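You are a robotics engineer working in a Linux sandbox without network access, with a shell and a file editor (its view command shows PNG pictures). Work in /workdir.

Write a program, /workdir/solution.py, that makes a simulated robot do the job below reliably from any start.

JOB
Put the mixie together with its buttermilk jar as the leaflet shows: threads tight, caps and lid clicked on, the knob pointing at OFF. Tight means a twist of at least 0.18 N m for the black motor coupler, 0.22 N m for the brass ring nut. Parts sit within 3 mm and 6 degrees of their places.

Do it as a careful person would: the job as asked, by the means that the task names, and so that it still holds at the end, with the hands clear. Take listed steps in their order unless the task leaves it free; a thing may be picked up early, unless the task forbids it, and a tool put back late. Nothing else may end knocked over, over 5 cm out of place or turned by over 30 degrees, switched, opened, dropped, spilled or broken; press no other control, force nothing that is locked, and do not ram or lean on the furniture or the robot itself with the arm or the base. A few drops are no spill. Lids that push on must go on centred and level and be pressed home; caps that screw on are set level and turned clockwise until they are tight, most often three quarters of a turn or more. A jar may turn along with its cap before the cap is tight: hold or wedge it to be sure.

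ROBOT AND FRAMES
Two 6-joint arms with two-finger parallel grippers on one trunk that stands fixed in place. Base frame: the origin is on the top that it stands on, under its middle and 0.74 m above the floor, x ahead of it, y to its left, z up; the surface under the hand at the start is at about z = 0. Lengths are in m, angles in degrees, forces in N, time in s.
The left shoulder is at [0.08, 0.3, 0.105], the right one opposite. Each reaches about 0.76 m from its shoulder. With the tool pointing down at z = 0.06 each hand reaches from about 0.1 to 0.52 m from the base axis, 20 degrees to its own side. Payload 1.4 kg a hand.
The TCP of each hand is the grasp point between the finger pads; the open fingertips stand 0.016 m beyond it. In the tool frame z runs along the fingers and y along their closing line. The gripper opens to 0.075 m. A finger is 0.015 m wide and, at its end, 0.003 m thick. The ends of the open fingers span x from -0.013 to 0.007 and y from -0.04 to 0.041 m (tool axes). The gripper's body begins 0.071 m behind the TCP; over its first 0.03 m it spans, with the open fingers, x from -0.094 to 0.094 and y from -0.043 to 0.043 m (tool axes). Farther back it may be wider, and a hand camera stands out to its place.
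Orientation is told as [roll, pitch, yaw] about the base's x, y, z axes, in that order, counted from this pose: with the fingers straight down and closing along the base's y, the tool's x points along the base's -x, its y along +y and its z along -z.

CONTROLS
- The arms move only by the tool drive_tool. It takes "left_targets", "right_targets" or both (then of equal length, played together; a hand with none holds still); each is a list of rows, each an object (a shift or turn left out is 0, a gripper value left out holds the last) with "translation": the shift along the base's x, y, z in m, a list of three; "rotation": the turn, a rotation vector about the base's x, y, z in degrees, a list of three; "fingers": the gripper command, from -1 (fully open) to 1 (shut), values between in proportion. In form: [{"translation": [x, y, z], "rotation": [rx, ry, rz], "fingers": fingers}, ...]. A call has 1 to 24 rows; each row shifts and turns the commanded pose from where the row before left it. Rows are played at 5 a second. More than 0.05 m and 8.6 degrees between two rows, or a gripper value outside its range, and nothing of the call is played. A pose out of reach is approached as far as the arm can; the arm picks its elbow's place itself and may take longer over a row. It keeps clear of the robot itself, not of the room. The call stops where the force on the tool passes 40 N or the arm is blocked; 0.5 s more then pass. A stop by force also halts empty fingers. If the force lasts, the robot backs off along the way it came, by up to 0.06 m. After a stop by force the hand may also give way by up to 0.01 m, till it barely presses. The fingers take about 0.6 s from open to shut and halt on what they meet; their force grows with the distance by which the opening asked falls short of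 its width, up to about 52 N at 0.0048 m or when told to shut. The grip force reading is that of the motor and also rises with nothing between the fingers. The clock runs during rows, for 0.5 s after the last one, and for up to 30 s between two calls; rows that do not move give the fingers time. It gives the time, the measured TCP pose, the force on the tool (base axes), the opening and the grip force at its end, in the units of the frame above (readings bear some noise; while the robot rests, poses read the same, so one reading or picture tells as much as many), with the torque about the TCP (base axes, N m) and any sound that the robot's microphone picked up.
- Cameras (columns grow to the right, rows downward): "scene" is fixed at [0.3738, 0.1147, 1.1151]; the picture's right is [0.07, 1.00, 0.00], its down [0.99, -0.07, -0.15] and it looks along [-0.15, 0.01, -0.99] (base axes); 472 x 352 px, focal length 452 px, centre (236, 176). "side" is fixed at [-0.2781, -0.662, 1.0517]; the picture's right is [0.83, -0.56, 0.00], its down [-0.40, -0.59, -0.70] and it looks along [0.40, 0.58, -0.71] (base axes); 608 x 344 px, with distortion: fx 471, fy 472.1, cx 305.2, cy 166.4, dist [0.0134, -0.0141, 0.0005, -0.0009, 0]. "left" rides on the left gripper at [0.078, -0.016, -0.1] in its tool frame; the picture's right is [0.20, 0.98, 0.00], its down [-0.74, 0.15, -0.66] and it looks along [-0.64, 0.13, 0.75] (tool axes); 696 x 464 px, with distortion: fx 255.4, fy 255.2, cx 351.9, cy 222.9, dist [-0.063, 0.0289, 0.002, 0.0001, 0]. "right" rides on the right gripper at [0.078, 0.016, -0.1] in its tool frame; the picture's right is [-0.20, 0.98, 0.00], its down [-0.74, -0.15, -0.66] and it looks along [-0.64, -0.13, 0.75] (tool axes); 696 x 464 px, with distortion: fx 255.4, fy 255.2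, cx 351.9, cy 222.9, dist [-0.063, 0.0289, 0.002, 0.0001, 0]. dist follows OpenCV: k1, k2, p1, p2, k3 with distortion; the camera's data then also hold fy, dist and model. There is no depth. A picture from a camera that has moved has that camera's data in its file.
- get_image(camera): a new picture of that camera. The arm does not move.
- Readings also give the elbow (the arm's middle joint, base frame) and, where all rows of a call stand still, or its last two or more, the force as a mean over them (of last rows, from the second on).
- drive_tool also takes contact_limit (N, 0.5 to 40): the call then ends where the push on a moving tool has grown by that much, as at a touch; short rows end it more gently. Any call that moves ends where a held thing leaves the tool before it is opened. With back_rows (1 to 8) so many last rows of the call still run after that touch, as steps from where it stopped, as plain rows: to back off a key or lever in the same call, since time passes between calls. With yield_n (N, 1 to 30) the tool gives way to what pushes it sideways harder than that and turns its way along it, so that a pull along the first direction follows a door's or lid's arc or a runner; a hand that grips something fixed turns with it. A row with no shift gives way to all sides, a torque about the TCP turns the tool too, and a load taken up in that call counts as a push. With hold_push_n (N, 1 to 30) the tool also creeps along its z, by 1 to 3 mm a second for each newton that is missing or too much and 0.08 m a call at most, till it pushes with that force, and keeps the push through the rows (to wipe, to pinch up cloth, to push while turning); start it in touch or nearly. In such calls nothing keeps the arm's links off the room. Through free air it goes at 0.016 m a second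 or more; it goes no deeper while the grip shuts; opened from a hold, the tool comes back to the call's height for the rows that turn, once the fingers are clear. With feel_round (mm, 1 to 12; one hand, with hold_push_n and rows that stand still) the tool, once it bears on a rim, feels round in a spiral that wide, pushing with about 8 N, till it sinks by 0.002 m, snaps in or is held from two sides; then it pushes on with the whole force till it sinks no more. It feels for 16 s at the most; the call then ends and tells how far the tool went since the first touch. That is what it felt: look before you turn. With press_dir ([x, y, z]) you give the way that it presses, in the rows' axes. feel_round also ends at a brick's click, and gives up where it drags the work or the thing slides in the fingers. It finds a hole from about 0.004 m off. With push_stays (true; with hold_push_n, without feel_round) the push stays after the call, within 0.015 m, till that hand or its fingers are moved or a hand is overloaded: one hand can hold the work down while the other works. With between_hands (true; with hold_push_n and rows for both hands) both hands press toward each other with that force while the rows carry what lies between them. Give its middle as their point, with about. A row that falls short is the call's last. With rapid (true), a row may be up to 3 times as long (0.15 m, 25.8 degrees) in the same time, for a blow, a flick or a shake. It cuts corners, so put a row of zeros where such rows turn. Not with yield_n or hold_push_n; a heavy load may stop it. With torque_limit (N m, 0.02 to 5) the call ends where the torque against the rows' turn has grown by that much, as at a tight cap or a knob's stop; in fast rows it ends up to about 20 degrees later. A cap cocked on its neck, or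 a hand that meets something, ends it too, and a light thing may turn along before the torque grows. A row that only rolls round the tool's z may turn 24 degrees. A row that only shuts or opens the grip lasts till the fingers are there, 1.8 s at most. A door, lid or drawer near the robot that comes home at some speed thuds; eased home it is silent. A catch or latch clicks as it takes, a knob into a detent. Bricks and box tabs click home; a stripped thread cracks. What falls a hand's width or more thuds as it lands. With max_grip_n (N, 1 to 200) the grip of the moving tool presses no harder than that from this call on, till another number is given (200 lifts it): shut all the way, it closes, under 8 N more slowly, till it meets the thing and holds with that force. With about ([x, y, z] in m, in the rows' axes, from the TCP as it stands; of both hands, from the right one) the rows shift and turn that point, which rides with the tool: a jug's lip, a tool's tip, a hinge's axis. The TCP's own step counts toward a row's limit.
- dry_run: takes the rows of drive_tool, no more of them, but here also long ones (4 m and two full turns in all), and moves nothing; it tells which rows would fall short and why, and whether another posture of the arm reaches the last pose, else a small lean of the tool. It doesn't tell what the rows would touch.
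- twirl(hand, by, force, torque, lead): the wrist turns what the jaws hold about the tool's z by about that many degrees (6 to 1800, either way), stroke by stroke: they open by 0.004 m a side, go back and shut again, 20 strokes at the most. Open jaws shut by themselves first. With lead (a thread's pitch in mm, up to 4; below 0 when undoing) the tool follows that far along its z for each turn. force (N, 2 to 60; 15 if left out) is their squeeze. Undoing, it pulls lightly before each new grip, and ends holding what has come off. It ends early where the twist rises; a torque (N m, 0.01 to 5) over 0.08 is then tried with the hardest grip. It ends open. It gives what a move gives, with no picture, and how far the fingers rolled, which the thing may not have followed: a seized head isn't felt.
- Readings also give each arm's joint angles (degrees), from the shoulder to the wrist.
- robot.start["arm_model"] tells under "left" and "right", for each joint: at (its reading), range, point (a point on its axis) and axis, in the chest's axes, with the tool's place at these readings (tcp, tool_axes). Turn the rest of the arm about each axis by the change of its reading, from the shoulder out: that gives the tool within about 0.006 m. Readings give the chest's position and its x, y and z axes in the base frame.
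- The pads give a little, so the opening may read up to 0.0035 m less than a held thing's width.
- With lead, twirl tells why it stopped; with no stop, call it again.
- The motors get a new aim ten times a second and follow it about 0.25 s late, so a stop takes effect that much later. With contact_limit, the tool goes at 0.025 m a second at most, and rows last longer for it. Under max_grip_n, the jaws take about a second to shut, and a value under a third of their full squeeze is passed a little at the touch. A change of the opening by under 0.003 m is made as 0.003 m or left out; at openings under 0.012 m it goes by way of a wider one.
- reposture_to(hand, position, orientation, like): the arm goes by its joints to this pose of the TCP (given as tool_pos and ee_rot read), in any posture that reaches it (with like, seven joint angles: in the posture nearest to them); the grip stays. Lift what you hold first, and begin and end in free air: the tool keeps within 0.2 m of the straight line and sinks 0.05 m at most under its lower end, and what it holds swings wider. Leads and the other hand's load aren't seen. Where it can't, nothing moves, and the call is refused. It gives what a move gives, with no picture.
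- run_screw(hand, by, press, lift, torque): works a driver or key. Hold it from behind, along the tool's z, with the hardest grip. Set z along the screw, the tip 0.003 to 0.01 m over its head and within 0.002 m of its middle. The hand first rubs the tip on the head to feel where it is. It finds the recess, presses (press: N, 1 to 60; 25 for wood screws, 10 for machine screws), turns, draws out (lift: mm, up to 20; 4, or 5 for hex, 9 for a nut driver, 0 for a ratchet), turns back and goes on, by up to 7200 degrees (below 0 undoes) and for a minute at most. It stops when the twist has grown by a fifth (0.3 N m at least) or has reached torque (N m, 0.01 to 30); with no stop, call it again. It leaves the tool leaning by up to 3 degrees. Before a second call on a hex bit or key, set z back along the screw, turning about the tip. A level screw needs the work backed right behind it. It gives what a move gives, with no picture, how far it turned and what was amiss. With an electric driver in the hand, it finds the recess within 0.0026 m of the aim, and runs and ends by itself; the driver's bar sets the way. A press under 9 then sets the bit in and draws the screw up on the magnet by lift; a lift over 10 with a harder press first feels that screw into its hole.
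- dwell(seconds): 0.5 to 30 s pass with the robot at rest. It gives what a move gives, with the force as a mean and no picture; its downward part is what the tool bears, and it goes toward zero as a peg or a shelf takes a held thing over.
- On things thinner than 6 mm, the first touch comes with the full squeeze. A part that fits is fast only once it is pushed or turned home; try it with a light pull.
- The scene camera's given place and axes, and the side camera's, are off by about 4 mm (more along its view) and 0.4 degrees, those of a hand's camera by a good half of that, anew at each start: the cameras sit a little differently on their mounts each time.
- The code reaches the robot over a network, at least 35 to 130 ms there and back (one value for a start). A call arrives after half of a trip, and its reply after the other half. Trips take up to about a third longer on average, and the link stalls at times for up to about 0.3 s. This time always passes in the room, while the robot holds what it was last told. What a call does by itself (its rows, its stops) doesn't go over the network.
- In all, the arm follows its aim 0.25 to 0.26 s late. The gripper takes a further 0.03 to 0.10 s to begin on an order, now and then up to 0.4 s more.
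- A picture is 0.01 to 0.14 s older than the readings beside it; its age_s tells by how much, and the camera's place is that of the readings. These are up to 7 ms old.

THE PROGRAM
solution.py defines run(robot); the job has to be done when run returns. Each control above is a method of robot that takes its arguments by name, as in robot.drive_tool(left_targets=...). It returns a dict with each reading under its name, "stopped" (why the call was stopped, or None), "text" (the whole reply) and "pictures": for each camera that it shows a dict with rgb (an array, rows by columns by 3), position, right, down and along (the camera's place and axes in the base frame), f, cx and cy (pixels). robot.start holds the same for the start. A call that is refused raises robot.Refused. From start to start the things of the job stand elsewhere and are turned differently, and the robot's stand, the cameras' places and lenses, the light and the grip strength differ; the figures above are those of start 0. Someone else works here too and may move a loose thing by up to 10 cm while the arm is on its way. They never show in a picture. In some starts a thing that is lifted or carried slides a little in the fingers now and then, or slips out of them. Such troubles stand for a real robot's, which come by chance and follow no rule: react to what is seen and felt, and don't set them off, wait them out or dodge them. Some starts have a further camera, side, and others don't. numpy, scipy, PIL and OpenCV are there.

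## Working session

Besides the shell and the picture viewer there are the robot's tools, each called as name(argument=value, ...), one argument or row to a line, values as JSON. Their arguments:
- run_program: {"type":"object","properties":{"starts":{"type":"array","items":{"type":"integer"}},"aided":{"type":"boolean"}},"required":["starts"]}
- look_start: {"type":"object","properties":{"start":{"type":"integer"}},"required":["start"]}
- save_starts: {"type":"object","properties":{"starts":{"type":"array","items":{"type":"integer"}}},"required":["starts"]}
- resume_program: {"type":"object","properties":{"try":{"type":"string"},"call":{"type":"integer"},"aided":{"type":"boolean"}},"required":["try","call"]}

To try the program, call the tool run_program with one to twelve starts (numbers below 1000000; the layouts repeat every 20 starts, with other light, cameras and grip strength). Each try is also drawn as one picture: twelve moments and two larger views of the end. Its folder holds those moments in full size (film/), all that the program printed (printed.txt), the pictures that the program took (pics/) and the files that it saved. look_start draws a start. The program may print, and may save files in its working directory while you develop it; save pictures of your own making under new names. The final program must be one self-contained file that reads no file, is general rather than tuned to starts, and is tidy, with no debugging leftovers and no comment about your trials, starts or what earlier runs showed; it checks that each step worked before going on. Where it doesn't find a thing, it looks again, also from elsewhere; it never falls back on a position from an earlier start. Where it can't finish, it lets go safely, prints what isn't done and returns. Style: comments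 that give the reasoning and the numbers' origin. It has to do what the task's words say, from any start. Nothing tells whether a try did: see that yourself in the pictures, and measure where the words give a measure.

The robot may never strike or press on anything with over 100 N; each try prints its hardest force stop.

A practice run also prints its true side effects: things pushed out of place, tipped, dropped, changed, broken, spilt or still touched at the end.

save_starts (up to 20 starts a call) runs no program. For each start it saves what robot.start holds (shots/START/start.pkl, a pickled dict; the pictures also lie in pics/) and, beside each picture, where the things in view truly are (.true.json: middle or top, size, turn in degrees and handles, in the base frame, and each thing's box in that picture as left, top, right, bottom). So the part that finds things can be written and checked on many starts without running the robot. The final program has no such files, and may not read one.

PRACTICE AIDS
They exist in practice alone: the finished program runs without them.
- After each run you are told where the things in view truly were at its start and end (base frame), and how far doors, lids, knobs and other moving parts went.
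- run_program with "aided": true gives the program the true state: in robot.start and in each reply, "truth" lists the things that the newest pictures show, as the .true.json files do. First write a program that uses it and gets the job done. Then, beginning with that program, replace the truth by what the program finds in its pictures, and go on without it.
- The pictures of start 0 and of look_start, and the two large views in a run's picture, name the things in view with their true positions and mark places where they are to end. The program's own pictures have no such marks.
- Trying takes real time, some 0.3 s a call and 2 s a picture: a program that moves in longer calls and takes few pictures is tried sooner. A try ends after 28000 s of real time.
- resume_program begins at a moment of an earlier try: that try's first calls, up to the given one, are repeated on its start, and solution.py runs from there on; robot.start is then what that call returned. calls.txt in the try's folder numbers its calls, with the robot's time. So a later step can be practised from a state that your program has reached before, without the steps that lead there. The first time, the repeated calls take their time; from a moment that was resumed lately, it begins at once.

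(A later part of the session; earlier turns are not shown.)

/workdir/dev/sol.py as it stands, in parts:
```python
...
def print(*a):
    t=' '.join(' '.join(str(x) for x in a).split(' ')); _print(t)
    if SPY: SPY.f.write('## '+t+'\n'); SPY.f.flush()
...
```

```bash
cd /workdir && cat src/p7_job.py
```

```text
# ---------------------------------------------------------------- putting it together

TIGHT = 0.36  # N m beyond the friction; the task asks for 0.18 and 0.22, and readings scatter by 0.05
PITCH = {'coupler': 1 * MM, 'nut': 2 * MM}
LEAD = {'jar': 1.0}  # degrees by which it is set ahead, since it ends about that far back once the nut is tight
FIRM = 34  # N; push fits take up to about 25


class Undone(Failed):
    def __init__(self, name):
        super().__init__(f'the {name} has left its place')
        self.name = name


class Job(Handling):
    # ---- where a part goes

    def seat(self, name):
        """The part's final place, plumb under the mouth of its guide."""
        step = STEPS[name]
        return self.parts[step.base].pose()(step.seat + step.entry * Z) - step.entry * Z

    def seated(self, arm, name, grip, off=0):
        """The tool's pose with the part home, heading `off` degrees beside the arm as far as symmetry allows."""
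        repeat, motor, p = STEPS[name].repeat, self.parts['motor'].pose(), self.seat(name)
        spin = wrap(arm.bearing(p) + off - tool_yaw(motor @ grip))
        if repeat:
            spin = repeat * round(spin / repeat) + LEAD.get(name, 0)
        return Pose(motor.R @ turn(Z, spin), p) @ grip

    def goal(self, arm, rise=0.0, off=0):
        return self.seated(arm, arm.held.name, arm.held.local.inv(), off).shifted(rise * Z)

    def miss(self, name):
        return self.parts[name].pose().p - self.seat(name)

    def on_guide(self, name):
        miss, step = self.miss(name), STEPS[name]
        return np.hypot(*miss[:2]) < 3 * MM and -4 * MM < miss[2] < max(step.entry - 2.5 * MM, step.rest + MM)

    def engaged(self, name):
        """Beside its guide a part would be over 10 mm off the axis, so it is on it, however badly."""
        miss = self.miss(name)
        return np.hypot(*miss[:2]) < 10 * MM and miss[2] < STEPS[name].entry - 1.5 * MM

    def twist(self, name):
        """By how many degrees the part is turned from the way that the leaflet shows."""
        R, repeat = self.parts['motor'].pose().R.T @ self.parts[name].pose().R, STEPS[name].repeat
        return (heading(R[:, 0]) + repeat / 2) % repeat - repeat / 2 if repeat else 0

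    def is_home(self, name):
        """A first try has to leave room for the cameras' error. A click proves the height; too low is an error."""
        miss, tilt = self.miss(name), angle_between(self.parts[name].pose().R[:, 2], Z)
        dbg('HOME?', name, miss * 1e3, round(tilt, 1), round(self.twist(name), 1))
        leeway = 3 * MM if self.attempt or self.clicked else 2.5 * MM
        near = max(np.hypot(*miss[:2]), miss[2] * (not self.clicked), -0.6 * miss[2]) < leeway
        play = 2.5 if name in LEAD and self.attempt < 2 else 4
        return near and tilt < 4 and abs(self.twist(name) - LEAD.get(name, 0)) < play

    def read_heading(self, name):
        """Look straight down on the motor's panel, the jar's handle or the knob's pointer."""
        target = self.seat('knob') if name == 'motor' else self.parts[name].pose()(size_of(name)[1] * Z)
        arm = min(self.arms, key=lambda arm: apart(arm.points[0], target))
        q = self.viewpoint(arm, target, target + turn(Z, arm.bearing(target)) @ [-0.055, 0, 0.16], [])
        self.make_way(arm, q)
        self.travel(arm, q, FULL_GAP)
        self.watch([arm], name)
        self.seek_turn(name)

    # ---- fetching

    def best_grip(self, name, pose, push):
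        """Cost, arm and grip of the easiest way to bring the part from `pose` to its seat."""
        step, options = STEPS[name], []
        for arm in self.arms:
            def goals(grip):
                home = self.seated(arm, name, grip)
                swung = [self.seated(arm, name, grip, off) for off in (-24, 24) if step.fit == 'thread']
                return [home, home.shifted((step.entry + 4 * MM) * Z)] + swung

            cost, grip = self.plan(arm, name, pose, goals, step.leans, name == 'knob', push)
            options.append((cost + 20 * apart(arm.points[0], self.seat(name)), arm, grip))
        return min(options, key=lambda option: option[0])

    def easiest(self, name, start, end, push):
        """The arm and grip for a short move of a mounted part."""
        options = [(*self.plan(arm, name, start, lambda g: [end @ g], STEPS[name].leans, False, push), arm)
                   for arm in self.arms]
        _, grip, arm = min(options, key=lambda option: option[0])
        if grip is None:
            raise Failed(f'no hand gets at the {name}')
        return arm, grip

    def relay(self, name):
        """One hand brings a part to a place from which the other can mount it."""
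        pose, options = self.parts[name].pose(), []
        between = np.array([0.2, 0, 0])  # both hands reach best just ahead of the trunk
        for spot in sorted(self.free_spots(name), key=lambda spot: apart(spot, between)):
            onward = self.best_grip(name, Pose(self.parts['motor'].pose().R, spot), 0)[0]
            for arm in self.arms if onward < np.inf else ():
                cost, grip = self.plan(arm, name, pose, lambda g: [self.standing(arm, name, spot, g)], (8, 36), True)
                options += [(cost + onward, arm, grip, spot)] if grip else []
            if len(options) > 1:
                break
        if not options:
            raise Missing(name, 'is out of both hands\' reach')
        _, arm, grip, spot = min(options, key=lambda option: option[0])
        self.take(arm, name, grip)
        self.lift(arm)
        self.set_down(arm, [spot])

    def fetch(self, name):
        step = STEPS[name]
        push = step.push if self.on_guide(name) else 0.6 * step.push
        for _ in range(2):
            _, arm, grip = self.best_grip(name, self.parts[name].pose(), push)
            if grip is not None:
                self.take(arm, name, grip)
                return arm
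            if not self.engaged(name):
                self.relay(name)
        raise Failed(f'no hand can bring the {name} to its place')

    def holds_well(self, arm):
        """Whether the part still sits in the fingers so that it can be mounted."""
        step, grip = STEPS[arm.held.name], arm.held.local.inv()
        lean = np.degrees(np.arctan2(-grip.R[2, 0], -grip.R[2, 2]))
        least = step.leans[0] - (3 if step.fit == 'thread' else 8)
        return least < lean < step.leans[1] + 3 and arm.reach(self.goal(arm, step.entry)) is not None

    # ---- fitting

    def stand_by(self, arm):
        """The other hand watches the work from the side."""
        name, other = arm.held.name, self.other(arm)
        step = STEPS[name]
        target = self.seat(name) + max(step.entry, step.depth) * Z
        sweep = [(0, 0), (step.clear + 0.03, 0)] + [(0, -56), (0, 56)] * (step.fit == 'thread')
        postures = [arm.lean_to(self.goal(arm, rise, off)) for rise, off in sweep]
        in_jar = name == 'nut' or step.base == 'spindle'
        eye = target + turn(Z, arm.bearing(target) - 90 * arm.sign) @ ([0.11, 0, 0.17] if in_jar else [0.17, 0, 0.1])
        self.travel(other, self.viewpoint(other, target, eye, postures), FULL_GAP)

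    def present(self, arm):
        """Bring the held part right over its guide."""
        part, both = arm.held, [arm, self.other(arm)]
        name, step = part.name, STEPS[part.name]
        self.make_way(arm, arm.lean_to(self.goal(arm)))
        self.travel(arm, arm.lean_to(self.goal(arm, step.clear + 0.025)))
        self.watch([arm], name, SLIP)
        if not self.holds_well(arm):
            raise Failed(f'the {name} has slid in the fingers')
        self.stand_by(arm)
        self.watch(both, name, SLIP)
        self.hoist(arm, self.goal(arm), ladder(step.clear + 0.025, step.entry + 0.008))
        self.watch(both, name, SLIP)
        if name == 'foot':  # its lugs have to meet the motor's slots
            self.seek_turn(name)
        for _ in range(4):
            self.settle(arm, self.goal(arm, step.entry + 4 * MM), 0.5 * MM, part.local.p)
            self.watch(both, name, SLIP)
            dbg('miss', self.miss(name) * 1e3)
            if np.hypot(*self.miss(name)[:2]) < 0.6 * MM:
                break

    def bear(self, arm, rises, forces, step=7 * MM):
        """Go through these heights over the seat while the held part exerts these forces."""
        off = wrap(tool_yaw(arm.pose()) - arm.bearing(self.seat(arm.held.name)))
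        goal = self.goal(arm, 0, off)
        return self.drive(arm, [arm.aim(goal.shifted(rise * Z), force, arm.held.local.p)
                                for rise, force in zip(rises, forces)], step=step)

    def lower(self, arm, push):
        """Feel the part down its guide: where it sticks, rock it and push harder. Tells the last push."""
        name, step = arm.held.name, STEPS[arm.held.name]
        floor = {'thread': step.rest, 'snap': -20 * MM}.get(step.fit, 0.8 * MM)
        most = np.clip(arm.strength(arm.q), 4, step.push)
        push, stuck = min(push, most), 0
        for _ in range(30):
            rise = self.miss(name)[2]
            lead = min(8 * MM, max(rise - step.rest, 0) + 4 * MM)
            self.bear(arm, np.linspace(rise, rise - lead, 4)[1:], [-push * Z] * 3)
            now = self.miss(name)[2]
            dbg('lower', self.miss(name) * 1e3, round(push), round(arm.force[2]))
            # The arm and its pads give, unread, by about 0.2 mm for each N.
            if now < floor - 0.2 * MM * push or step.fit == 'snap' and self.clicked:
                break
            if now > rise - 2.5 * MM:
                stuck += 1
                # A hard push is only for a part that has found its guide.
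                if stuck > 2 and push >= (most if now < step.entry - 1.5 * MM else 4):
                    break
                if stuck <= 2:
                    star = ring_of(1.5 * stuck, -4, 6)[[0, 3, 1, 4, 2, 5]]
                    self.bear(arm, [now] * 7, [*star, -4 * Z], step=25 * MM)
                push = min(most, push + 4 * (self.miss(name)[2] > now - 2.5 * MM))
        # Ease off, but not all the way: the arm springs back and might pull a catch open again.
        rises = self.miss(name)[2] + np.array([0.08, 0.13]) * MM * push
        self.bear(arm, rises, [-push / 2 * Z, -(1 + push / 8) * Z])
        return push

    def insert(self, arm):
        """Lower the part until the cameras, too, show it as far down as it goes in the hand."""
        name, step, push = arm.held.name, STEPS[arm.held.name], 0
        for again in range(3):
            if again:  # the pads creep down the seal till their tips stand on the foot, so it needs a new grip
                yaw, lean = tool_yaw(arm.held.local.inv()), angle_between(arm.pose().R[:, 2], -Z)
                self.let_go(arm, name, self.parts[step.base])
                self.grasp(arm, name, grips(name, yaw, lean)[0].shifted(0.5 * MM * Z))
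            push = self.lower(arm, push)
            # The parts below have some play, and the motor may give way.
            for below in {step.base, 'motor'}:
                self.parts[below].loosen(spread([0.3, 0.3, 0.05], [0.05, 0.05, 0.3]))
            self.look([arm, self.other(arm)], name, SLIP)
            if not self.on_guide(name):
                raise Failed(f'the {name} does not enter its place')
            if step.fit != 'tight' or again and self.miss(name)[2] < 0.5 * MM:
                break

    def press(self, name):
        """Push a part home from above with the fingertips, where the pads could not hold it hard enough.

        Tells whether it had the full push.
        """
        step, part, height = STEPS[name], self.parts[name], size_of(name)[1]
        raised = part.pose().shifted((height - step.depth) * Z)
        arm, grip = self.easiest(name, raised, raised, FIRM)

        def over(rise):
            R = (raised @ grip).R
            return Pose(R, part.pose()(height * Z) + rise * Z - R @ HEEL)

        self.make_way(arm, arm.lean_to(over(0)))
        self.travel(arm, arm.lean_to(over(self.headroom(arm, over(0), 0.02, gap=step.span))), step.span)
        self.watch([arm], name)
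        self.hoist(arm, over(0), [12 * MM])
        self.watch([arm], name)
        self.settle(arm, over(3 * MM), MM, HEEL)
        push = 0
        for push in ladder(0, FIRM, 4):
            off = arm.pose()(HEEL) - over(0)(HEEL)
            dbg('press', off * 1e3, round(push), arm.force)
            # Unread, the arm gives by up to 0.55 mm for each N; more than that, and the tips have slid off.
            if self.clicked or np.linalg.norm(off) > (6 + 0.55 * push) * MM:
                break
            self.drive(arm, [arm.aim(over(min(off[2], 0)), -push * Z, HEEL)], step=4 * MM)
        self.drive(arm, [arm.aim(over(0), -push / 3 * Z, HEEL), arm.aim(over(2 * MM))], step=7 * MM)
        self.rise(arm, 0.02)
        self.watch([arm, self.other(arm)], name, NUDGE)
        return push == FIRM

    def sweep(self, arm, name, lean, end, by=8):
        """Tool poses round a mounted part, from the present heading to `end`."""
        base = Pose(None, self.seat(name) + self.miss(name)[2] * Z)
        return [base @ grips(name, yaw, lean)[0] for yaw in ladder(tool_yaw(arm.pose()), end, by)]

    def stroke(self, arm, name, lean, end, drag, torque):
        """Turn the clamped part clockwise; tells whether it stood that torque. `drag` lists the free strokes' twist."""
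        # With this light squeeze the pads slip before the thread can take harm.
        poses = self.sweep(arm, name, lean, end)
        reply = self.drive(arm, [arm.aim(pose, -3 * Z) for pose in poses], still=0, torque_limit=0.25)
        dbg('stroke', round(tool_yaw(arm.pose()) - end), arm.torque * 10, bool(reply['stopped']))
        if not reply['stopped'] and arm.torque[2] < np.median(drag) + TIGHT / 2:
            drag.append(arm.torque[2])
            return False
        for pose in self.sweep(arm, name, lean, end - 6, 2):  # each 2 degrees add up to 0.15 N m
            if arm.gap < STEPS[name].width - 7 * MM:
                raise Failed(f'the fingers have slid off the {name}')
            self.drive(arm, [arm.aim(pose, -2 * Z)], still=0, max_grip_n=48)
            dbg('tighten', arm.torque * 10, round(tool_yaw(arm.pose()) - tool_yaw(pose), 1))
            if arm.torque[2] > np.median(drag) + torque:
                return True
        return False

    def regrip(self, arm, name, lean, end):
        """Open, swing round the part to the heading `end`, and clamp it again."""
        def look():
            self.parts[name].loosen(spread([0.1, 0.1, 0.7], 0.3))
            self.parts[STEPS[name].base].loosen(spread([0.1, 0.1, 0.03], [0.03, 0.03, 0.3]))
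            self.parts['jar'].loosen(spread(0.15, [0.2, 0.2, 0.7]) * (name == 'nut'))
            self.look([arm, self.other(arm)], name)

        self.slide(arm, [arm.pose()], gap=STEPS[name].width + 5 * MM)
        if name == 'nut' and arm.sign * (end - tool_yaw(arm.pose())) < 0:  # at that end the hand hides the nut
            look()
        way = self.sweep(arm, name, lean, end)
        self.settle(arm, way[-1], 1.6 * MM, approach=way, hop=3 * MM)
        arm.rest(0.15)
        look()
        self.clamp(arm, name)

    def slacken(self, arm, name, lean, first, last, degrees):
        for _ in range(int(degrees / (first - last)) + 1):
            self.regrip(arm, name, lean, last)
            poses = self.sweep(arm, name, lean, first)
            self.drive(arm, [arm.aim(pose, -3 * Z) for pose in poses], max_grip_n=48, torque_limit=0.8)

    def screw(self, arm):
        """Turn the part down its thread, stroke by stroke, till it is tight."""
        part, name, step = arm.held, arm.held.name, STEPS[arm.held.name]
        half = next((half for half in range(56, 16, -8)
                     if all(arm.reach(self.goal(arm, 5 * MM, off)) is not None for off in (half, -half))), 16)
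        first, last = arm.bearing(self.seat(name)) + np.array([half, -half])
        lean = angle_between(arm.pose().R[:, 2], -Z)
        arm.held = None
        part.attach(self.parts[step.base])
        drag, was_tight, jams = [0.1], False, 0  # the thread's and the wrist's friction show as about 0.1 N m
        for _ in range(2800 // (2 * half)):  # the threads take 3 and 4 turns
            start = tool_yaw(arm.pose())
            stood = self.stroke(arm, name, lean, last, drag, TIGHT + 0.08 * jams)
            turned = max(start - tool_yaw(arm.pose()), 0)
            part.correct(np.r_[-Z * min(max(self.miss(name)[2], 0), PITCH[name] * turned / 360), 0, 0, 0])
            # The hand may have met something; only a twist that comes back after a new grip is the thread's.
            if stood and was_tight and turned < 35:
                return
            self.regrip(arm, name, lean, first)
            was_tight = stood and self.miss(name)[2] < 2.5 * MM
            jams = jams + 1 if stood and not was_tight else 0
            if jams == 3:
                self.slacken(arm, name, lean, first, last, 60)
                raise Failed(f'the {name} jams on its thread')
            if was_tight and name == 'nut' and not self.jar_is_straight():
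                self.slacken(arm, name, lean, first, last, 200)
                raise Undone('jar')
        raise Failed(f'the {name} does not come tight')

    def jar_is_straight(self):
        """The nut may drag the jar round in its last turn. Later the foot's play gives back about a degree."""
        self.seek_turn('jar')
        return abs(self.twist('jar') + 1.2) < (3.7 if self.attempt < 4 else 5)

    def wind_back(self):
        """Turn the jar on its foot, 40 degrees at a time, until one more grip can set it straight."""
        jar = self.parts['jar']
        for _ in range(int(abs(self.twist('jar')) / 40)):
            pose, turns = jar.pose(), [turn(Z, a) for a in ladder(0, -40 * np.sign(self.twist('jar')), 6)]
            arm, grip = self.easiest('jar', pose, pose.turned(turns[-1], pose.p), 0)
            self.take(arm, 'jar', grip)
            self.slide(arm, [arm.pose().turned(R, jar.pose().p) for R in turns])
            self.release(arm, 'jar', self.parts['foot'])

    def mount(self, name):
        """One try at a step, from wherever the part now is."""
        step, part = STEPS[name], self.parts[name]
        checkpoint(self, name)
        if step.repeat and part.parent is None:
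            for keyed in ['motor'] + [name] * (step.repeat == 360):
                self.read_heading(keyed)
        elif name == 'jar' and part.parent not in self.arms:
            self.wind_back()
        arm = part.parent if part.parent in self.arms else self.fetch(name)
        if not self.engaged(name):
            self.clicks = min(self.clicks, 0)
            self.lift(arm)
            self.present(arm)
        else:
            self.stand_by(arm)
            angles = ladder(0, LEAD.get(name, 0) - self.twist(name), 6)
            self.slide(arm, [arm.pose().turned(turn(Z, angle), self.seat(name)) for angle in angles])
        checkpoint(self, name + ' over')
        self.insert(arm)
        checkpoint(self, name + ' down')
        if step.fit == 'thread':
            self.screw(arm)
        if step.fit == 'loose':
            part.correct(np.r_[arm.pose().R.T @ Z * -self.miss(name)[2], 0, 0, 0])  # it sinks as it is let go
        self.release(arm, name, self.parts[step.base])
        self.watch([arm, self.other(arm)], name, NUDGE)
        pressed = step.fit == 'snap' and not self.clicked and self.on_guide(name) and self.press(name)
        if not self.is_home(name):
            raise Failed(f'the {name} is not home')
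        if name == 'nut' and not self.jar_is_straight():
            raise Failed('the jar has turned')
        if step.fit == 'snap' and not self.clicked:
            if not pressed or self.attempt < 3:
                raise Failed(f'the {name} has not clicked')
            print(f'The {name} was pressed hard several times and looks home, but no click was heard.')

    # ---- the whole job

    def recover(self):
        """Get the hands free after a try that went wrong; a part whose grip won't do is set down."""
        cramped = min(self.arms, key=lambda arm: self.clearance(arm, arm.q, self.posts(), []))
        with suppress(Failed):
            self.make_way(cramped, cramped.q)
        for arm in self.arms:
            arm.trim = np.zeros(6)
            # What is on its guide stays there: pulling at it might lift or drag the whole mixie.
            if arm.held and (self.clicked or self.engaged(arm.held.name)):
                self.release(arm, arm.held.name, self.parts[STEPS[arm.held.name].base])
            self.slide(arm, [arm.pose()], gap=arm.gap + 7 * MM if arm.shut and not arm.held else None, still=4)
            if self.clearance(arm, arm.q, self.posts(), []) < ROOM / 2:
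                self.rise(arm, 0.02)
        for arm in self.arms:
            if arm.held and (self.attempt % 3 == 2 or not self.holds_well(arm)):
                self.put_back(arm)
            if not arm.held and self.attempt % 3 == 2:  # a fresh start from elsewhere
                self.park(arm)

    def put_back(self, arm):
        home = self.homes[arm.held.name]
        self.set_down(arm, sorted(self.free_spots(arm.held.name), key=lambda spot: apart(spot, home)))

    def complete(self, name):
        to_do, trouble, self.clicks = [name], None, 0
        for self.attempt in range(len(SIDES)):
            try:
                if trouble:
                    self.recover()
                if isinstance(trouble, Missing) and self.parts[trouble.name].parent not in self.arms:
                    self.find(trouble.name)
                while to_do:
                    self.mount(to_do[-1])
                    to_do.pop()
                return
            except Failed as error:
                print(f'{name}: {error}')
                trouble = error
                to_do += [error.name] if isinstance(error, Undone) else []
        raise trouble

    def retire(self):
        """Let go of everything and take the hands away."""
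        for arm in sorted(self.arms, key=lambda arm: bool(arm.held)):
            try:
                with suppress(Failed):
                    self.recover()
                if arm.held:
                    self.put_back(arm)
                self.park(arm)
            except Exception as error:
                print(f'The {arm.side} hand is not put away: {error}.')


def run(robot):
    job, to_do = Job(robot), list(STEPS)
    try:
        job.survey()
        while to_do:
            job.complete(to_do[0])
            to_do.pop(0)
        print('The mixie is put together.')
    except Exception as error:  # whatever went wrong, the hands have to let go safely
        print(f'Not done: {", ".join(to_do)} ({error}).')
    job.retire()
```

```bash
cd /workdir && cat src/p6_handling.py
```

```text
# ---------------------------------------------------------------- the leaflet

class Step:
    """One picture of the leaflet. Lengths are given in mm, as measured on the parts.

    fit: 'loose' drops into place, 'thread' is screwed, 'tight' is pushed on, 'snap' also clicks.
    base, seat: the part that this one is centred on, and its place in that part's frame.
    entry: how far over its seat it first meets its guide; rest: where it stops if merely set down;
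    clear: from where up it is free of everything.
    width, depth: the size between the pads, and how far over the part's bottom the fingers end.
    squeeze: grip force in N. leans: the range of tool leans that leaves the hand room.
    repeat: the turn after which the part looks the same again (0: any).
    span: the gap at which both fingertips stand on the part's top, to press it.
    """

    def __init__(self, fit, base, seat, entry, rest, clear, width, depth, squeeze, leans=(8, 36), repeat=0, span=5):
        self.fit, self.base, self.squeeze, self.leans, self.repeat = fit, base, squeeze, leans, repeat
        self.seat = (np.array(seat) if np.ndim(seat) else seat * Z) * MM
        self.entry, self.rest, self.clear, self.width, self.depth = np.array([entry, rest, clear, width, depth]) * MM
        self.span = span * MM
        self.push = {'loose': 12, 'thread': 4}.get(fit, 24)  # N at the most; beyond that the pads slide down the part


STEPS = {
    'shield': Step('loose', 'motor', 100, 17, 0, 17, 37.8, 1.5, 20),
    'coupler': Step('thread', 'motor', 108, 9, 4, 9, 32, 6, 25),
    'spindle': Step('loose', 'motor', 119, 8, 0, 8, 8, 24, 30),
    'foot': Step('loose', 'motor', 100, 54, 0, 94, 28.4, 47, 50, repeat=120),
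    'seal': Step('tight', 'foot', 43, 22, 20, 52, 51.8, 0, 40),
    'jar': Step('loose', 'foot', 48.7, 15.3, 0, 46, 3, 48, 50, repeat=360),
    'nut': Step('thread', 'foot', 52, 13, 6, 65, 43.6, 4, 25, (16, 20)),
    'spacer': Step('loose', 'spindle', 46.5, 29.5, 0, 52, 20, 1.5, 20, (18, 30)),
    'whipper': Step('loose', 'spindle', 54.5, 21.5, 0, 44, 17.6, 5, 25, (18, 32)),
    'cap': Step('snap', 'spindle', 66.5, 9.5, 2, 32, 22, 3, 45, (20, 40)),
    'lid': Step('snap', 'jar', 62, 6, 2, 6, 36, 17, 50, (20, 40), span=24.5),
    'stopper': Step('snap', 'lid', 19.5, 8, 2, 8, 31.8, 9.5, 45, (20, 40)),
    'knob': Step('snap', 'motor', (KNOB_X, 0, PANEL_Z), 10, 2.5, 10, 36, 4, 45, repeat=360),
}
JAR_SLOPE = 9.5  # degrees by which the jar's wall widens upward
TRAY_LEAN = 38  # beyond this lean the hand's camera would come down on a tray's rim
SIDES = (0, 0, 60, -60, 0, 95, -95, 30)  # from which side each new try at a step prefers to take the part
SURE = 0.88  # nineteen in twenty true sightings are better than this
SLIP = spread([2.5, 0.2, 2.5], [0.5, 5, 0.5])  # between the pads a part can slide and swivel
NUDGE = spread([1.5, 1.5, 3], 2.5)  # a part that is let go may sink and settle


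def tool_yaw(pose):
    return wrap(heading(pose.R[:, 1]) - 90)


def grips(name, yaw, lean):
    """Tool poses in the part's frame. The jar is too wide, and is taken by its wall, away from the handle."""
    # A leaning fingertip dips by its 6 mm half width.
    grip = hand_at(Z * (STEPS[name].depth + (1 + 6 * np.sin(np.radians(lean))) * MM), yaw, lean)
    if name != 'jar':
        return [grip]
    ahead, aside = turn(Z, yaw)[:, :2].T
    return [grip.turned(turn(ahead, -s * JAR_SLOPE), grip(TIP)).shifted(s * 55.5 * MM * aside)
            for s in (1, -1) if angle_between(s * aside, -Y) > 20]


# ---------------------------------------------------------------- finding, taking and setting down

class Handling(Bench):
    def __init__(self, robot):
        super().__init__(robot)
        self.homes, self.attempt = {}, 0

    def outlooks(self, everywhere):
        """Postures from which the hands' cameras overlook the table, 30 mm over the highest loose thing."""
        views = [(0.38, 0.42, 0), (0.23, 0.44, 0), (0.25, 0.27, -45), (0.37, 0.16, 0), (0.24, 0.1, 0)]
        if everywhere:
            views += [(0.2, 0.15, -100), (0.22, 0.46, 100), (0.42, 0.3, -70), (0.42, 0.3, 70), (0.3, 0.3, 0)]
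        for arm in self.arms:
            for x, y, yaw in views:
                yield arm, arm.lean_to(hand_at(np.array([x, arm.sign * y, 0.15]), arm.sign * yaw, 0))

    def look_from(self, arm, q, names):
        self.make_way(arm, q)
        self.travel(arm, q, None if arm.held else FULL_GAP)
        self.pictures, self.agreement = [self.snap(arm)], {}
        self.scan(self.pictures[0], names)
        self.refit('motor')

    def survey(self):
        for arm in self.arms:
            self.hoist(arm, arm.pose(), [0.15 - arm.tip()[2]])
        for arm, q in self.outlooks(False):
            self.look_from(arm, q, list(SHAPES))
        for name in SHAPES:
            if self.trust[name] < SURE:
                self.find(name)
        self.homes = {name: self.parts[name].pose().p for name in STEPS}

    def find(self, name):
        """Seek a part that is not where it was: in the last pictures, then from elsewhere."""
        dbg('FIND', name)
        last = self.parts[name].pose().p if name in self.parts else np.zeros(3)
        views = [(arm, arm.q) for arm in self.arms if apart(arm.tip(), last) < 0.2]
        views += sorted(self.outlooks(True), key=lambda v: apart(v[0].nominal(v[1]).p, last) + bool(v[0].held))
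        self.trust[name] = 0.0
        for arm, q in views:
            if self.trust[name] < SURE + 0.03 * self.attempt and self.clearance(arm, q, self.posts(), []) > ROOM / 2:
                self.look_from(arm, q, [name])
        if not self.trust[name]:
            raise Missing(name, 'is nowhere to be seen')

    def watch(self, arms, name, doubt=None):
        """Look, follow up the things that were moved, and give up the present move if it depends on one."""
        self.look(arms, name, doubt)
        needed = [name, 'motor']
        strays = {n: self.parts[n].pose().p for n in self.loose()
                  if self.agreement.get(n, 1) < (0.55 if n in needed else 0.3) * USUAL[n]}
        unseen = list(strays)
        self.trust.update({n: 0.0 if n in strays else max(self.trust[n], self.agreement.get(n, 0) / USUAL[n])
                           for n in self.loose()})
        for picture in self.pictures:
            found = self.scan(picture, unseen, 0.14)
            unseen = [n for n in unseen if n not in found]
        if len(unseen) < len(strays):
            self.refit(name)
        for n in needed:
            if n in strays and apart(strays[n], self.parts[n].pose().p) > 5 * MM:
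                raise Failed(f'the {n} was moved')
        for n in needed[:1 + (apart(arms[0].tip(), self.parts['motor'].pose().p) < 0.03)]:
            if self.agreement.get(n, 1) < 0.3 * USUAL[n]:
                raise Missing(n)

    def plan(self, arm, name, pose, goals, leans, cramped, push=0):
        """Cost and pose of the easiest grip on the part at `pose` that also reaches `goals(grip)`.

        Where the first goal is `cramped`, the hand's room is checked there as well.
        """
        mounted = pose.p[2] > 0.09
        posts = self.posts(self.parts if mounted else [name])
        gap = STEPS[name].width + 12 * MM
        best, found = np.inf, None
        liked = SIDES[self.attempt]
        for lean in range(leans[0], min(leans[1], 90 if mounted else TRAY_LEAN) + 1, 2):
            for off in sorted(range(-105, 106, 15), key=abs):
                for grip in grips(name, arm.bearing(pose.p) + off - heading(pose.R[:, 0]), lean):
                    ends = goals(grip)
                    askew = wrap(tool_yaw(ends[0]) - arm.bearing(ends[0].p))
                    cost = lean / 4 + ((off - liked) / 60) ** 2 + (askew / 30) ** 2
                    qs = []
                    for target in ends + [(pose @ grip).shifted((0.012 if mounted else 0.03) * Z), pose @ grip]:
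                        qs.append(arm.reach(target) if cost < best else None)
                        # Near full stretch, a few millimetres more take many degrees of the elbow.
                        if qs[-1] is None or arm.beyond(qs[-1]) > -np.radians(2) or qs[-1][ELBOW] < np.radians(35):
                            break
                    else:
                        free = self.clearance(arm, np.array(qs[-2:] + qs[:cramped]), posts, [], table=False, gap=gap)
                        cost += np.maximum(15 - free / MM, 0).sum() / 3 + 0.4 * max(push - arm.strength(qs[0]), 0)
                        if free.min() > 2 * MM and cost < best:
                            best, found = cost, grip
        return best, found

    def opening(self, name):
        """The gap that frees a part. Round the nut, the jar leaves the fingers next to no room."""
        mounted = self.parts[name].pose().p[2] > 0.035
        return STEPS[name].width + (16 if not mounted else 5 if name == 'nut' else 10) * MM

    def clamp(self, arm, name):
        step = STEPS[name]
        self.drive(arm, [], gap=0, still=4, max_grip_n=step.squeeze)
        if not max(step.width - 7 * MM, 0.7 * MM) < arm.gap < step.width + 3 * MM:
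            self.drive(arm, [], gap=self.opening(name), still=4)
            raise Failed(f'the fingers do not close on the {name}')

    def take(self, arm, name, grip):
        step, part, gap = STEPS[name], self.parts[name], self.opening(name)
        dbg('grip', name, arm.side, round(tool_yaw(part.pose() @ grip)), round(angle_between(grip.R[:, 2], -Z)))
        top = size_of(name)[1] - step.depth
        hover = self.headroom(arm, part.pose() @ grip, top + 0.03, gap=gap)
        self.make_way(arm, arm.lean_to(part.pose() @ grip))
        self.travel(arm, arm.lean_to((part.pose() @ grip).shifted(hover * Z)), gap)
        self.watch([arm], name, NUDGE)
        if part.parent is None and name not in self.agreement:
            raise Missing(name, 'is out of sight')
        self.hoist(arm, part.pose() @ grip, ladder(hover, top + 7 * MM, 20 * MM))
        arm.rest(0.3)
        self.watch([arm], name)
        self.settle(arm, (part.pose() @ grip).shifted(4 * MM * Z), 3 * MM)
        self.watch([arm], name)
        self.grasp(arm, name, grip)

    def grasp(self, arm, name, grip):
        part = self.parts[name]
        self.settle(arm, part.pose() @ grip, 0.8 * MM)
        self.clamp(arm, name)
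        arm.held, arm.held_gap = part, arm.gap
        part.attach(arm)
        # The pads centre the part and stand it square between them.
        part.loosen(spread([0.4, 2, 0.3], [2, 0.7, 2]))
        if name != 'jar':
            up = part.local.R[:, 2]
            square = Pose(swing(up, up * [1, 0, 1]) @ part.local.R, part.local.p * [1, 0, 1])
            part.expect(square, spread([99, 0.3, 99], [0.5, 99, 5]))

    def lift(self, arm):
        self.rise(arm, 0.035)
        self.watch([arm], arm.held.name, SLIP)

    def let_go(self, arm, name, onto):
        part, arm.held = self.parts[name], None
        part.attach(onto)
        part.loosen(spread([0.7, 0.7, 1], 1.5))
        self.slide(arm, [arm.pose()], gap=self.opening(name), still=4)

    def release(self, arm, name, onto):
        self.let_go(arm, name, onto)
        self.rise(arm, size_of(name)[1] - STEPS[name].depth + 0.02)

    def free_spots(self, name):
        """Places on the trays that other parts have left; those of the rings have pegs."""
        radius = size_of(name)[0]
        posts = np.vstack([self.posts([name])] + [(*self.homes[n], 0.015) for n in ('seal', 'spacer')])
        for home in self.homes.values():
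            middle = np.mean([p for p in self.homes.values() if apart(p, home) < 0.25], 0)
            # A part's place is at least 35 mm from its tray's rim; a wider part is set farther in.
            spot = home + unit((middle - home) * [1, 1, 0]) * 1.5 * max(radius - 0.03, 0)
            if room_at(spot, posts) > radius + 0.012:
                yield spot

    def standing(self, arm, name, spot, grip, off=0):
        """The tool pose that stands a part on `spot`; one with a marked side is turned as it will be needed."""
        spin = heading(self.parts['motor'].pose().R[:, 0])
        if STEPS[name].repeat != 360:
            spin = arm.bearing(spot) - tool_yaw(grip)
        return Pose(turn(Z, spin + off), spot) @ grip

    def set_down(self, arm, spots):
        """Stand the held part on the first of these places where the hand has room."""
        part = arm.held
        for spot, off in itertools.product(spots, (0, 25, -25, 50, -50)):
            q = arm.reach(self.standing(arm, part.name, spot, part.local.inv(), off))
            if q is not None and self.clearance(arm, q, self.posts(), [], table=False, gap=arm.gap + 0.012) > 0:
                break
        else:
            raise Failed(f'there is no room to set the {part.name} down')
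        self.make_way(arm, q)
        self.travel(arm, arm.lean_to(arm.model(q)[0].shifted(0.035 * Z)))
        self.look([arm], part.name, SLIP)
        # The last 5 mm only load the soft joints, by about 3 N.
        self.hoist(arm, self.standing(arm, part.name, spot, part.local.inv(), off), ladder(0.03, -0.005, 6 * MM))
        self.release(arm, part.name, None)
        self.watch([arm], part.name, NUDGE)
```

```bash
cd /workdir && cat src/p4_arm.py; cat dev/m1.py; cat dev/cs.py
```

```text
# ---------------------------------------------------------------- the arms

DOWN = np.diag([-1.0, 1.0, -1.0])  # the tool's axes at roll, pitch and yaw zero
FULL_GAP = 75 * MM
# Fitted to calibration pictures: how far each joint gives per N m of weight, and half its play.
SAG = np.radians([0, 0.06, 0.08, 0.22, 0.35, 0.35])
PLAY = np.radians([0.12, 0.04, 0.04, 0, 0.04, 0])
STIFFNESS = np.array([80, 80, 80, 10, 10, 10.0])  # N m for each radian that a joint lags its command
ELBOW = 2
WRIST = 3  # the joint that pitches the hand; its range ends where the tool would stand upright high up


class Failed(Exception):
    """A step did not work."""


def hand_at(tip, yaw, lean):
    """Tool pose with the fingertips at `tip`, pointing `lean` degrees off the vertical toward `yaw`.

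    The closing line stays level, so the pads lie flat on an upright part at any lean.
    """
    R = turn(Z, yaw) @ turn(Y, -lean) @ DOWN
    return Pose(R, tip - R @ TIP)


class Arm:
    """Kinematics and error model of one arm. `pose()` is where the tool truly is."""

    def __init__(self, belief, start, side):
        self.belief, self.side, self.sign = belief, side, 1 if side == 'left' else -1
        model = start['arm_model'][side]
        chest = Pose(np.array(start['chest axes']).T, start['chest position'])
        self.used = [i for i, axis in enumerate(model['axis']) if any(axis)]
        self.axes = unit(np.array(model['axis'])[self.used]) @ chest.R.T
        self.points = chest(np.array(model['point'])[self.used])
        self.q0 = np.radians(model['at'])[self.used]
        self.tool0 = chest @ Pose(rot(rotvec(np.array(model['tool_axes']).T)), model['tcp'])
        self.limits = np.radians(np.array(model['range'])[self.used] + [1.5, -1.5])
        self.limits[ELBOW, 0] = np.radians(24)  # rows fall short before the elbow is straight
        # Errors: joint zeros, sag, joint scale, a passing rest that fades as the arm moves, and
        # the seat of each joint on the link before it.
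        self.passing = np.radians([0.07, 0.05, 0.05, 0.06, 0.08, 0.08])
        sd = np.r_[np.radians([0.5, 0.6, 0.6, 1.8, 1.5, 2.8]), np.radians([0.001, 0.02, 0.02, 0.1, 0.1, 0.1]),
                   [0.003] * 6, self.passing, spread([5, 2.5, 1.5], 0.25), np.tile(spread(0.8, 0.12), 5)]
        self.errors = np.zeros(len(sd))
        self.index = belief.add(self, sd)
        self.q, self.slack, self.cache = self.q0, np.zeros(6), None
        self.gap, self.shut, self.held, self.held_gap, self.trim = FULL_GAP, False, None, 0.0, np.zeros(6)
        self.command = self.read = self.tool_reading(start)
        self.mount = self.read.inv() @ Picture(start['pictures'][side]).given
        self.camera = Body(belief, 'camera', [], self, self.mount, spread(2.3, 0.15))
        self.hand = Body(belief, 'hand', HAND, self, Pose(), spread(0, 0))
        self.fingers = [Body(belief, 'finger', finger_shapes(s), self, Pose(), spread(0, 0)) for s in (1, -1)]
        self.take(start)

    def tool_reading(self, reply):
        R = Rotation.from_euler('xyz', reply[self.side + '_ee_rot'], degrees=True).as_matrix()
        return Pose(R @ DOWN, reply[self.side + '_tool_pos'])

    def take(self, reply):
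        self.gap = reply[self.side + '_finger_gap']
        self.force = np.array(reply[self.side + '_wrist_force'])
        self.torque = np.array(reply[self.side + '_ft_torque'])
        for finger, s in zip(self.fingers, (1, -1)):
            finger.local = Pose(None, Y * s * self.gap / 2)
        self.arrive(self.tool_reading(reply), np.radians(reply[self.side + '_joint angles'])[self.used])

    def arrive(self, read, near):
        q = self.solve(read, near, lambda q: (self.nominal(q), self.twists(q)))
        fade = np.exp(-np.abs(q - self.q).sum() / np.radians(25) - 0.03)
        self.slack, self.q, self.read, self.cache = self.slack_at(q), q, read, None
        i = np.arange(18, 24) + self.index.start
        self.errors[18:24] *= fade
        self.belief.P[i] *= fade
        self.belief.P[:, i] *= fade
        self.belief.P[i, i] += (1 - fade ** 2) * self.passing ** 2

    def rest(self, trust):
        """Where the command stands can't be read; on average it is where the empty tool comes to rest."""
        self.command = self.command.nudged(trust * self.read.minus(self.command))

    def slack_at(self, q):
        return np.clip(self.slack + 0.5 * (q - self.q), -PLAY, PLAY)

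    def links(self, q):
        """Rigid motion (R, t) of each link away from its place in the arm model; q may be a batch."""
        R, t, out = np.broadcast_to(np.eye(3), q.shape[:-1] + (3, 3)), 0.0, []
        for j, (axis, point) in enumerate(zip(self.axes, self.points)):
            K, a = skew(axis), (q[..., j] - self.q0[j])[..., None, None]
            following = R @ (np.eye(3) + np.sin(a) * K + (1 - np.cos(a)) * (K @ K))
            R, t = following, t + (R - following) @ point
            out.append((R, t))
        return out

    def nominal(self, q):
        return Pose(*self.links(q)[-1]) @ self.tool0

    def joints(self, q):
        links = self.links(q)
        return (np.array([R @ a for (R, _), a in zip(links, self.axes)]),
                np.array([R @ p + t for (R, t), p in zip(links, self.points)]),
                links[-1][0] @ self.tool0.p + links[-1][1], [np.eye(3)] + [R for R, _ in links[:-1]])

    def twists(self, q):
        axes, points, tcp, _ = self.joints(q)
        return np.c_[np.cross(axes, tcp - points), axes].T

    def model(self, q):
        """The true tool pose at these joint readings, and how it changes with the errors."""
        axes, p, tcp, seats = self.joints(q)
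        twists = np.c_[np.cross(axes, tcp - p), axes].T
        # Rough masses (kg) beyond each joint; the sag figures were fitted with the same ones.
        mass = np.array([0, 1.5, 1.0, 0.45, 0.4, 0.78])
        middles = np.array([p[0], (p[1] + p[2]) / 2, (p[2] + p[3]) / 2, p[4], p[5], 0.65 * p[5] + 0.35 * tcp])
        torque = np.array([np.cross(mass[j:] @ (middles[j:] - p[j]), -9.81 * Z) @ axes[j] for j in range(6)])
        zero, sag, scale, passing = self.errors[:24].reshape(4, 6)
        seating = np.hstack([lever(R, point, tcp) for R, point in zip(seats, p)])
        bent = q + zero + (SAG + sag) * torque + scale * (q - self.q0) + passing - self.slack_at(q)
        return (self.nominal(bent).nudged(seating @ self.errors[24:]),
                np.c_[twists, twists * torque, twists * (q - self.q0), twists, seating])

    def state(self):
        self.cache = self.cache or self.model(self.q)
        return self.cache

    def pose(self):
        return self.state()[0]

    def tip(self):
        return self.pose()(TIP)

    def jacobian(self, point):
        J = np.zeros((6, len(self.belief.P)))
        J[:, self.index] = lever(np.eye(3), self.pose().p, point) @ self.state()[1]
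        return J

    def correct(self, d):
        self.errors, self.cache = self.errors + d, None

    @staticmethod
    def solve(target, q, model):
        for _ in range(40):
            pose, J = model(q)
            miss = target.minus(pose)
            if np.abs(miss).max() < 2e-5:
                break
            step = np.linalg.solve(J[:, :6].T @ J[:, :6] + 1e-6 * np.eye(6), J[:, :6].T @ miss)
            q = q + step / max(1.0, np.abs(step).max() / 0.4)
        return q

    def reach(self, target):
        """Joint readings that put the tool truly at `target`, or None."""
        q = np.radians([0, 15, 90, 60, 90, 0])
        q[0] = np.radians(self.bearing(target.p)) * self.axes[0, 2]
        q = self.solve(target, q, lambda q: (self.nominal(q), self.twists(q)))
        if np.abs(target.minus(self.nominal(q))).max() > 1e-3 or self.beyond(q) > 0.1:
            return None
        q = self.solve(target, q, self.model)
        return q if self.beyond(q) <= 0 else None

    def lean_to(self, target):
        """Joint readings for `target`, leaning the tool outward about its tip as far as is needed."""
        axis = turn(Z, self.bearing(target.p))[:, 1]
        for extra in range(0, 45, 2):
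            q = self.reach(target.turned(turn(axis, -extra), target(TIP)))
            if q is not None:
                return q
        raise Failed(f'a pose is out of the {self.side} arm\'s reach')

    def aim(self, target, force=(0, 0, 0), point=TIP):
        """The command that puts the tool truly at `target` while that point of it exerts this force."""
        q = self.solve(target.nudged(self.trim), self.q, self.model)
        if self.beyond(q) > max(self.beyond(self.q), 0) + np.radians(5):
            raise Failed(f'a pose is out of the {self.side} arm\'s reach')
        twists, limits = self.twists(q), (self.limits + np.radians([-1.2, 1.2])).T
        limits[0, ELBOW] = min(limits[0, ELBOW], self.q[ELBOW])
        lag = (twists[:3] - skew(target.R @ point) @ twists[3:]).T / STIFFNESS[:, None]
        wanted = np.clip(q, *limits) + lag @ force
        # What the wrist can't give at the end of its range is made up by slanting the force outward.
        level = lag[WRIST] * [1, 1, 0]
        wanted += lag @ level * (np.clip(wanted, *limits) - wanted)[WRIST] / (level @ level)
        return self.nominal(np.clip(wanted, *limits))

    def strength(self, q):
        """The hardest downward push (N) of the fingertips that slants by no more than 1 in 5."""
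        way = self.twists(q)[:3, WRIST]
        spare = STIFFNESS[WRIST] * (self.limits[WRIST, 1] + np.radians(1.2) - q[WRIST])
        return spare / max(-way[2] - 0.2 * np.hypot(*way[:2]), 1e-3)

    def beyond(self, q):
        return np.maximum(self.limits[:, 0] - q, q - self.limits[:, 1]).max(-1)

    def bearing(self, point):
        return heading(point - self.points[0])

    def balls(self, q, gap=None, load=True):
        """Middles (for a batch of q) and radii of balls that cover the arm and what it holds."""
        half, eye = (self.gap if gap is None else gap) / 2 / MM, self.mount.p / MM + [10, 0, -10]
        hand = [(-44, 0, -110, 36), (-44, 0, -155, 36), (*eye, 20), (45, eye[1] / 2, -112, 14)]
        for s in (1, -1):
            hand += [(-78, s * 28, -77, 22), (-10, s * 28, -77, 22)]
            hand += [(x, s * (half + y), z, r) for x, y, z, r in (
                (1, 0, 10, 6), (-5, 0, -2, 10), (-10, 2, -20, 15), (-4, 10, -52, 15), (-38, 8, -38, 15),
                (-75, 10, -64, 16))]
        hand = np.array(hand) * MM
        if self.held and load:
            radius, height = size_of(self.held.name)
            rim = np.vstack([ring_of(max(radius - 0.01, 0), z, 6) for z in (0.005, height - 0.005)]
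                            + [offset.p for _, offset in self.held.shapes[2:]])
            hand = np.vstack([hand, np.c_[self.held.local(rim), np.full(len(rim), 0.011)]])
        # The joints' zeros and the shoulder's shift account for all but about 4 mm of the arm's error.
        links, p = self.links(q + self.errors[:6]), self.points
        groups = [(1, [(p[1] + p[2]) / 2, p[2]], [0.045, 0.055]), (2, np.linspace(p[2], p[3], 5)[1:], [0.042] * 4),
                  (3, [p[4]], [0.042]), (4, [p[5]], [0.038]), (5, self.tool0(hand[:, :3]), hand[:, 3])]
        middles = [np.array(c) @ np.swapaxes(links[j][0], -1, -2) + links[j][1][..., None, :] for j, c, _ in groups]
        return np.concatenate(middles, -2) + self.errors[24:27], np.hstack([r for _, _, r in groups])
import sys,json; sys.path.insert(0,'/workdir/dev')
from c1 import *
sol.dbg=lambda *a:None
b=bench(9,Job)
L,R=b.arms
ql=np.radians([100.7, -37.0, 0.0, 140.2, 47.3, 129.7, 58.4])[L.used]
qr=np.radians([79.1, 6.2, 0.0, 109.6, 53.4, 94.4, 105.2])[R.used]
print(np.degrees(L.limits).T)
def show(ql):
    c,r=L.balls(ql,gap=.036); oc,orad=R.balls(qr)
    d=np.linalg.norm(c[:,None]-oc,axis=-1)-r[:,None]-orad
    i,j=np.unravel_index(d.argmin(),d.shape); print(np.degrees(ql),L.nominal(ql).p*1e3,'min',round(d.min()*1e3),i,j,c[i]*1e3,oc[j]*1e3,'trunk',round(1e3*b.clearance(L,ql,b.posts(),[],table=False)),round(1e3*b.clearance(R,qr,b.posts(),[],table=False)))
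show(ql)
for n in (809,812,820,834):
    j=json.load(open(f'runs/038_start229/pics/{n}_left.json'))
    cam=Pose(np.array([j['right'],j['down'],j['along']]).T,j['position'])
    t=cam@L.mount.inv()
    q=L.solve(t,ql,lambda q:(L.nominal(q),L.twists(q))); print(n,round(tool_yaw(t)),round(angle_between(t.R[:,2],-Z))); show(q)
print('right arm, clearance by gap')
for g in (5,24.5,42,75):
    L.gap=.033
    print(g, round(1e3*b.clearance(R,qr,b.posts(),[q],gap=g*MM)), round(1e3*b.clearance(R,qr,b.posts(),[],gap=g*MM)))
"""cs.py RUN t0 t1 [step]: contact sheet of the program's pictures between two robot times"""
import sys,glob,cv2,numpy as np,os
d=glob.glob(f'/workdir/runs/{sys.argv[1]}*')[0]
T={int(l.split()[0]):float(l.split()[1]) for l in open(d+'/calls.txt') if l[0].isdigit()}
fs=sorted((int(os.path.basename(f).split('_')[0]),f) for f in glob.glob(d+'/pics/*.png'))
fs=[(n,f) for n,f in fs if float(sys.argv[2])<=T.get(n,-1)<=float(sys.argv[3])][::int((sys.argv+[1])[4])][:24]
t=[]
for n,f in fs:
    im=cv2.resize(cv2.imread(f),(348,232),interpolation=cv2.INTER_AREA); im=(255*(im/255)**.7).astype(np.uint8)
    cv2.putText(im,f'{os.path.basename(f)[:-4]} {T[n]:.0f}s',(3,225),0,.5,(0,255,255),1); t.append(im)
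t+=[t[0]*0]*(-len(t)%4)
cv2.imwrite('/workdir/pics/o.png',np.vstack([np.hstack(t[i:i+4]) for i in range(0,len(t),4)]))
```

```bash
cd /workdir && cat runs/045_start249/printed.txt; ls runs/045_start249; ls runs/045_start249/pics | grep png | sed -n '440,560p' | tr '\n' ' '; sed -n '700,800p' runs/045_start249/calls.txt | cut -c1-160
```

```text
cap: the cap does not enter its place
cap: something is in the left hand's way
cap: the cap does not enter its place
cap: the cap does not enter its place
cap: the cap does not enter its place
cap: the cap does not enter its place
cap: the cap does not enter its place
cap: the cap does not enter its place
Not done: cap, lid, stopper, knob (the cap does not enter its place).
calls.txt
film
film.png
pics
printed.txt
solution.py
700 1290.1 s get_image
701 1292.8 s drive_tool
702 1294.4 s drive_tool
703 1296.7 s drive_tool
704 1296.8 s get_image
705 1303.0 s drive_tool
706 1308.0 s drive_tool
707 1309.2 s drive_tool
708 1316.1 s drive_tool
709 1321.5 s drive_tool
710 1322.3 s drive_tool
711 1322.4 s get_image
712 1324.5 s drive_tool
713 1324.5 s get_image
714 1326.6 s drive_tool
715 1326.7 s get_image
716 1328.8 s drive_tool
717 1330.6 s drive_tool
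718 1332.4 s drive_tool
719 1334.2 s drive_tool
720 1336.1 s drive_tool
721 1338.1 s drive_tool
722 1340.2 s drive_tool
723 1340.3 s get_image
724 1346.1 s drive_tool
725 1346.2 s get_image
726 1352.4 s drive_tool
727 1353.4 s drive_tool
728 1353.5 s get_image
729 1353.6 s get_image
730 1356.7 s drive_tool
731 1356.8 s get_image
732 1356.9 s get_image
733 1359.5 s drive_tool
734 1359.6 s get_image
735 1359.7 s get_image
736 1362.1 s drive_tool
737 1364.5 s drive_tool
738 1366.2 s drive_tool
739 1369.6 s drive_tool
740 1371.2 s drive_tool
741 1372.8 s drive_tool
742 1374.5 s drive_tool
743 1376.1 s drive_tool
744 1377.7 s drive_tool
745 1379.3 s drive_tool
746 1381.1 s drive_tool
747 1382.9 s drive_tool
748 1384.5 s drive_tool
749 1387.2 s drive_tool
750 1387.3 s get_image
751 1387.4 s get_image
752 1394.2 s drive_tool
753 1395.2 s drive_tool
754 1396.8 s drive_tool
755 1400.2 s drive_tool
756 1401.8 s drive_tool
757 1407.0 s drive_tool
758 1407.1 s get_image
759 1410.0 s drive_tool
760 1411.7 s drive_tool
761 1413.8 s drive_tool
762 1413.9 s get_image
763 1419.2 s drive_tool
764 1419.2 s get_image
765 1421.0 s drive_tool
766 1421.1 s get_image
767 1423.0 s drive_tool
768 1423.1 s get_image
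769 1425.0 s drive_tool
770 1426.9 s drive_tool
771 1428.7 s drive_tool
772 1430.5 s drive_tool
773 1432.6 s drive_tool
774 1432.7 s get_image
775 1438.9 s drive_tool
776 1440.1 s drive_tool
777 1440.2 s get_image
778 1446.4 s drive_tool
779 1447.4 s drive_tool
780 1447.5 s get_image
781 1447.6 s get_image
782 1450.6 s drive_tool
783 1450.7 s get_image
784 1450.8 s get_image
785 1453.3 s drive_tool
786 1455.2 s drive_tool
787 1457.0 s drive_tool
788 1458.8 s drive_tool
789 1460.6 s drive_tool
790 1460.7 s get_image
791 1460.8 s get_image
792 1463.9 s drive_tool
793 1465.7 s drive_tool
794 1467.5 s drive_tool
795 1469.4 s drive_tool
796 1471.2 s drive_tool
797 1471.3 s get_image
798 1471.4 s get_image
799 1473.9 s drive_tool
800 1474.0 s get_image
```

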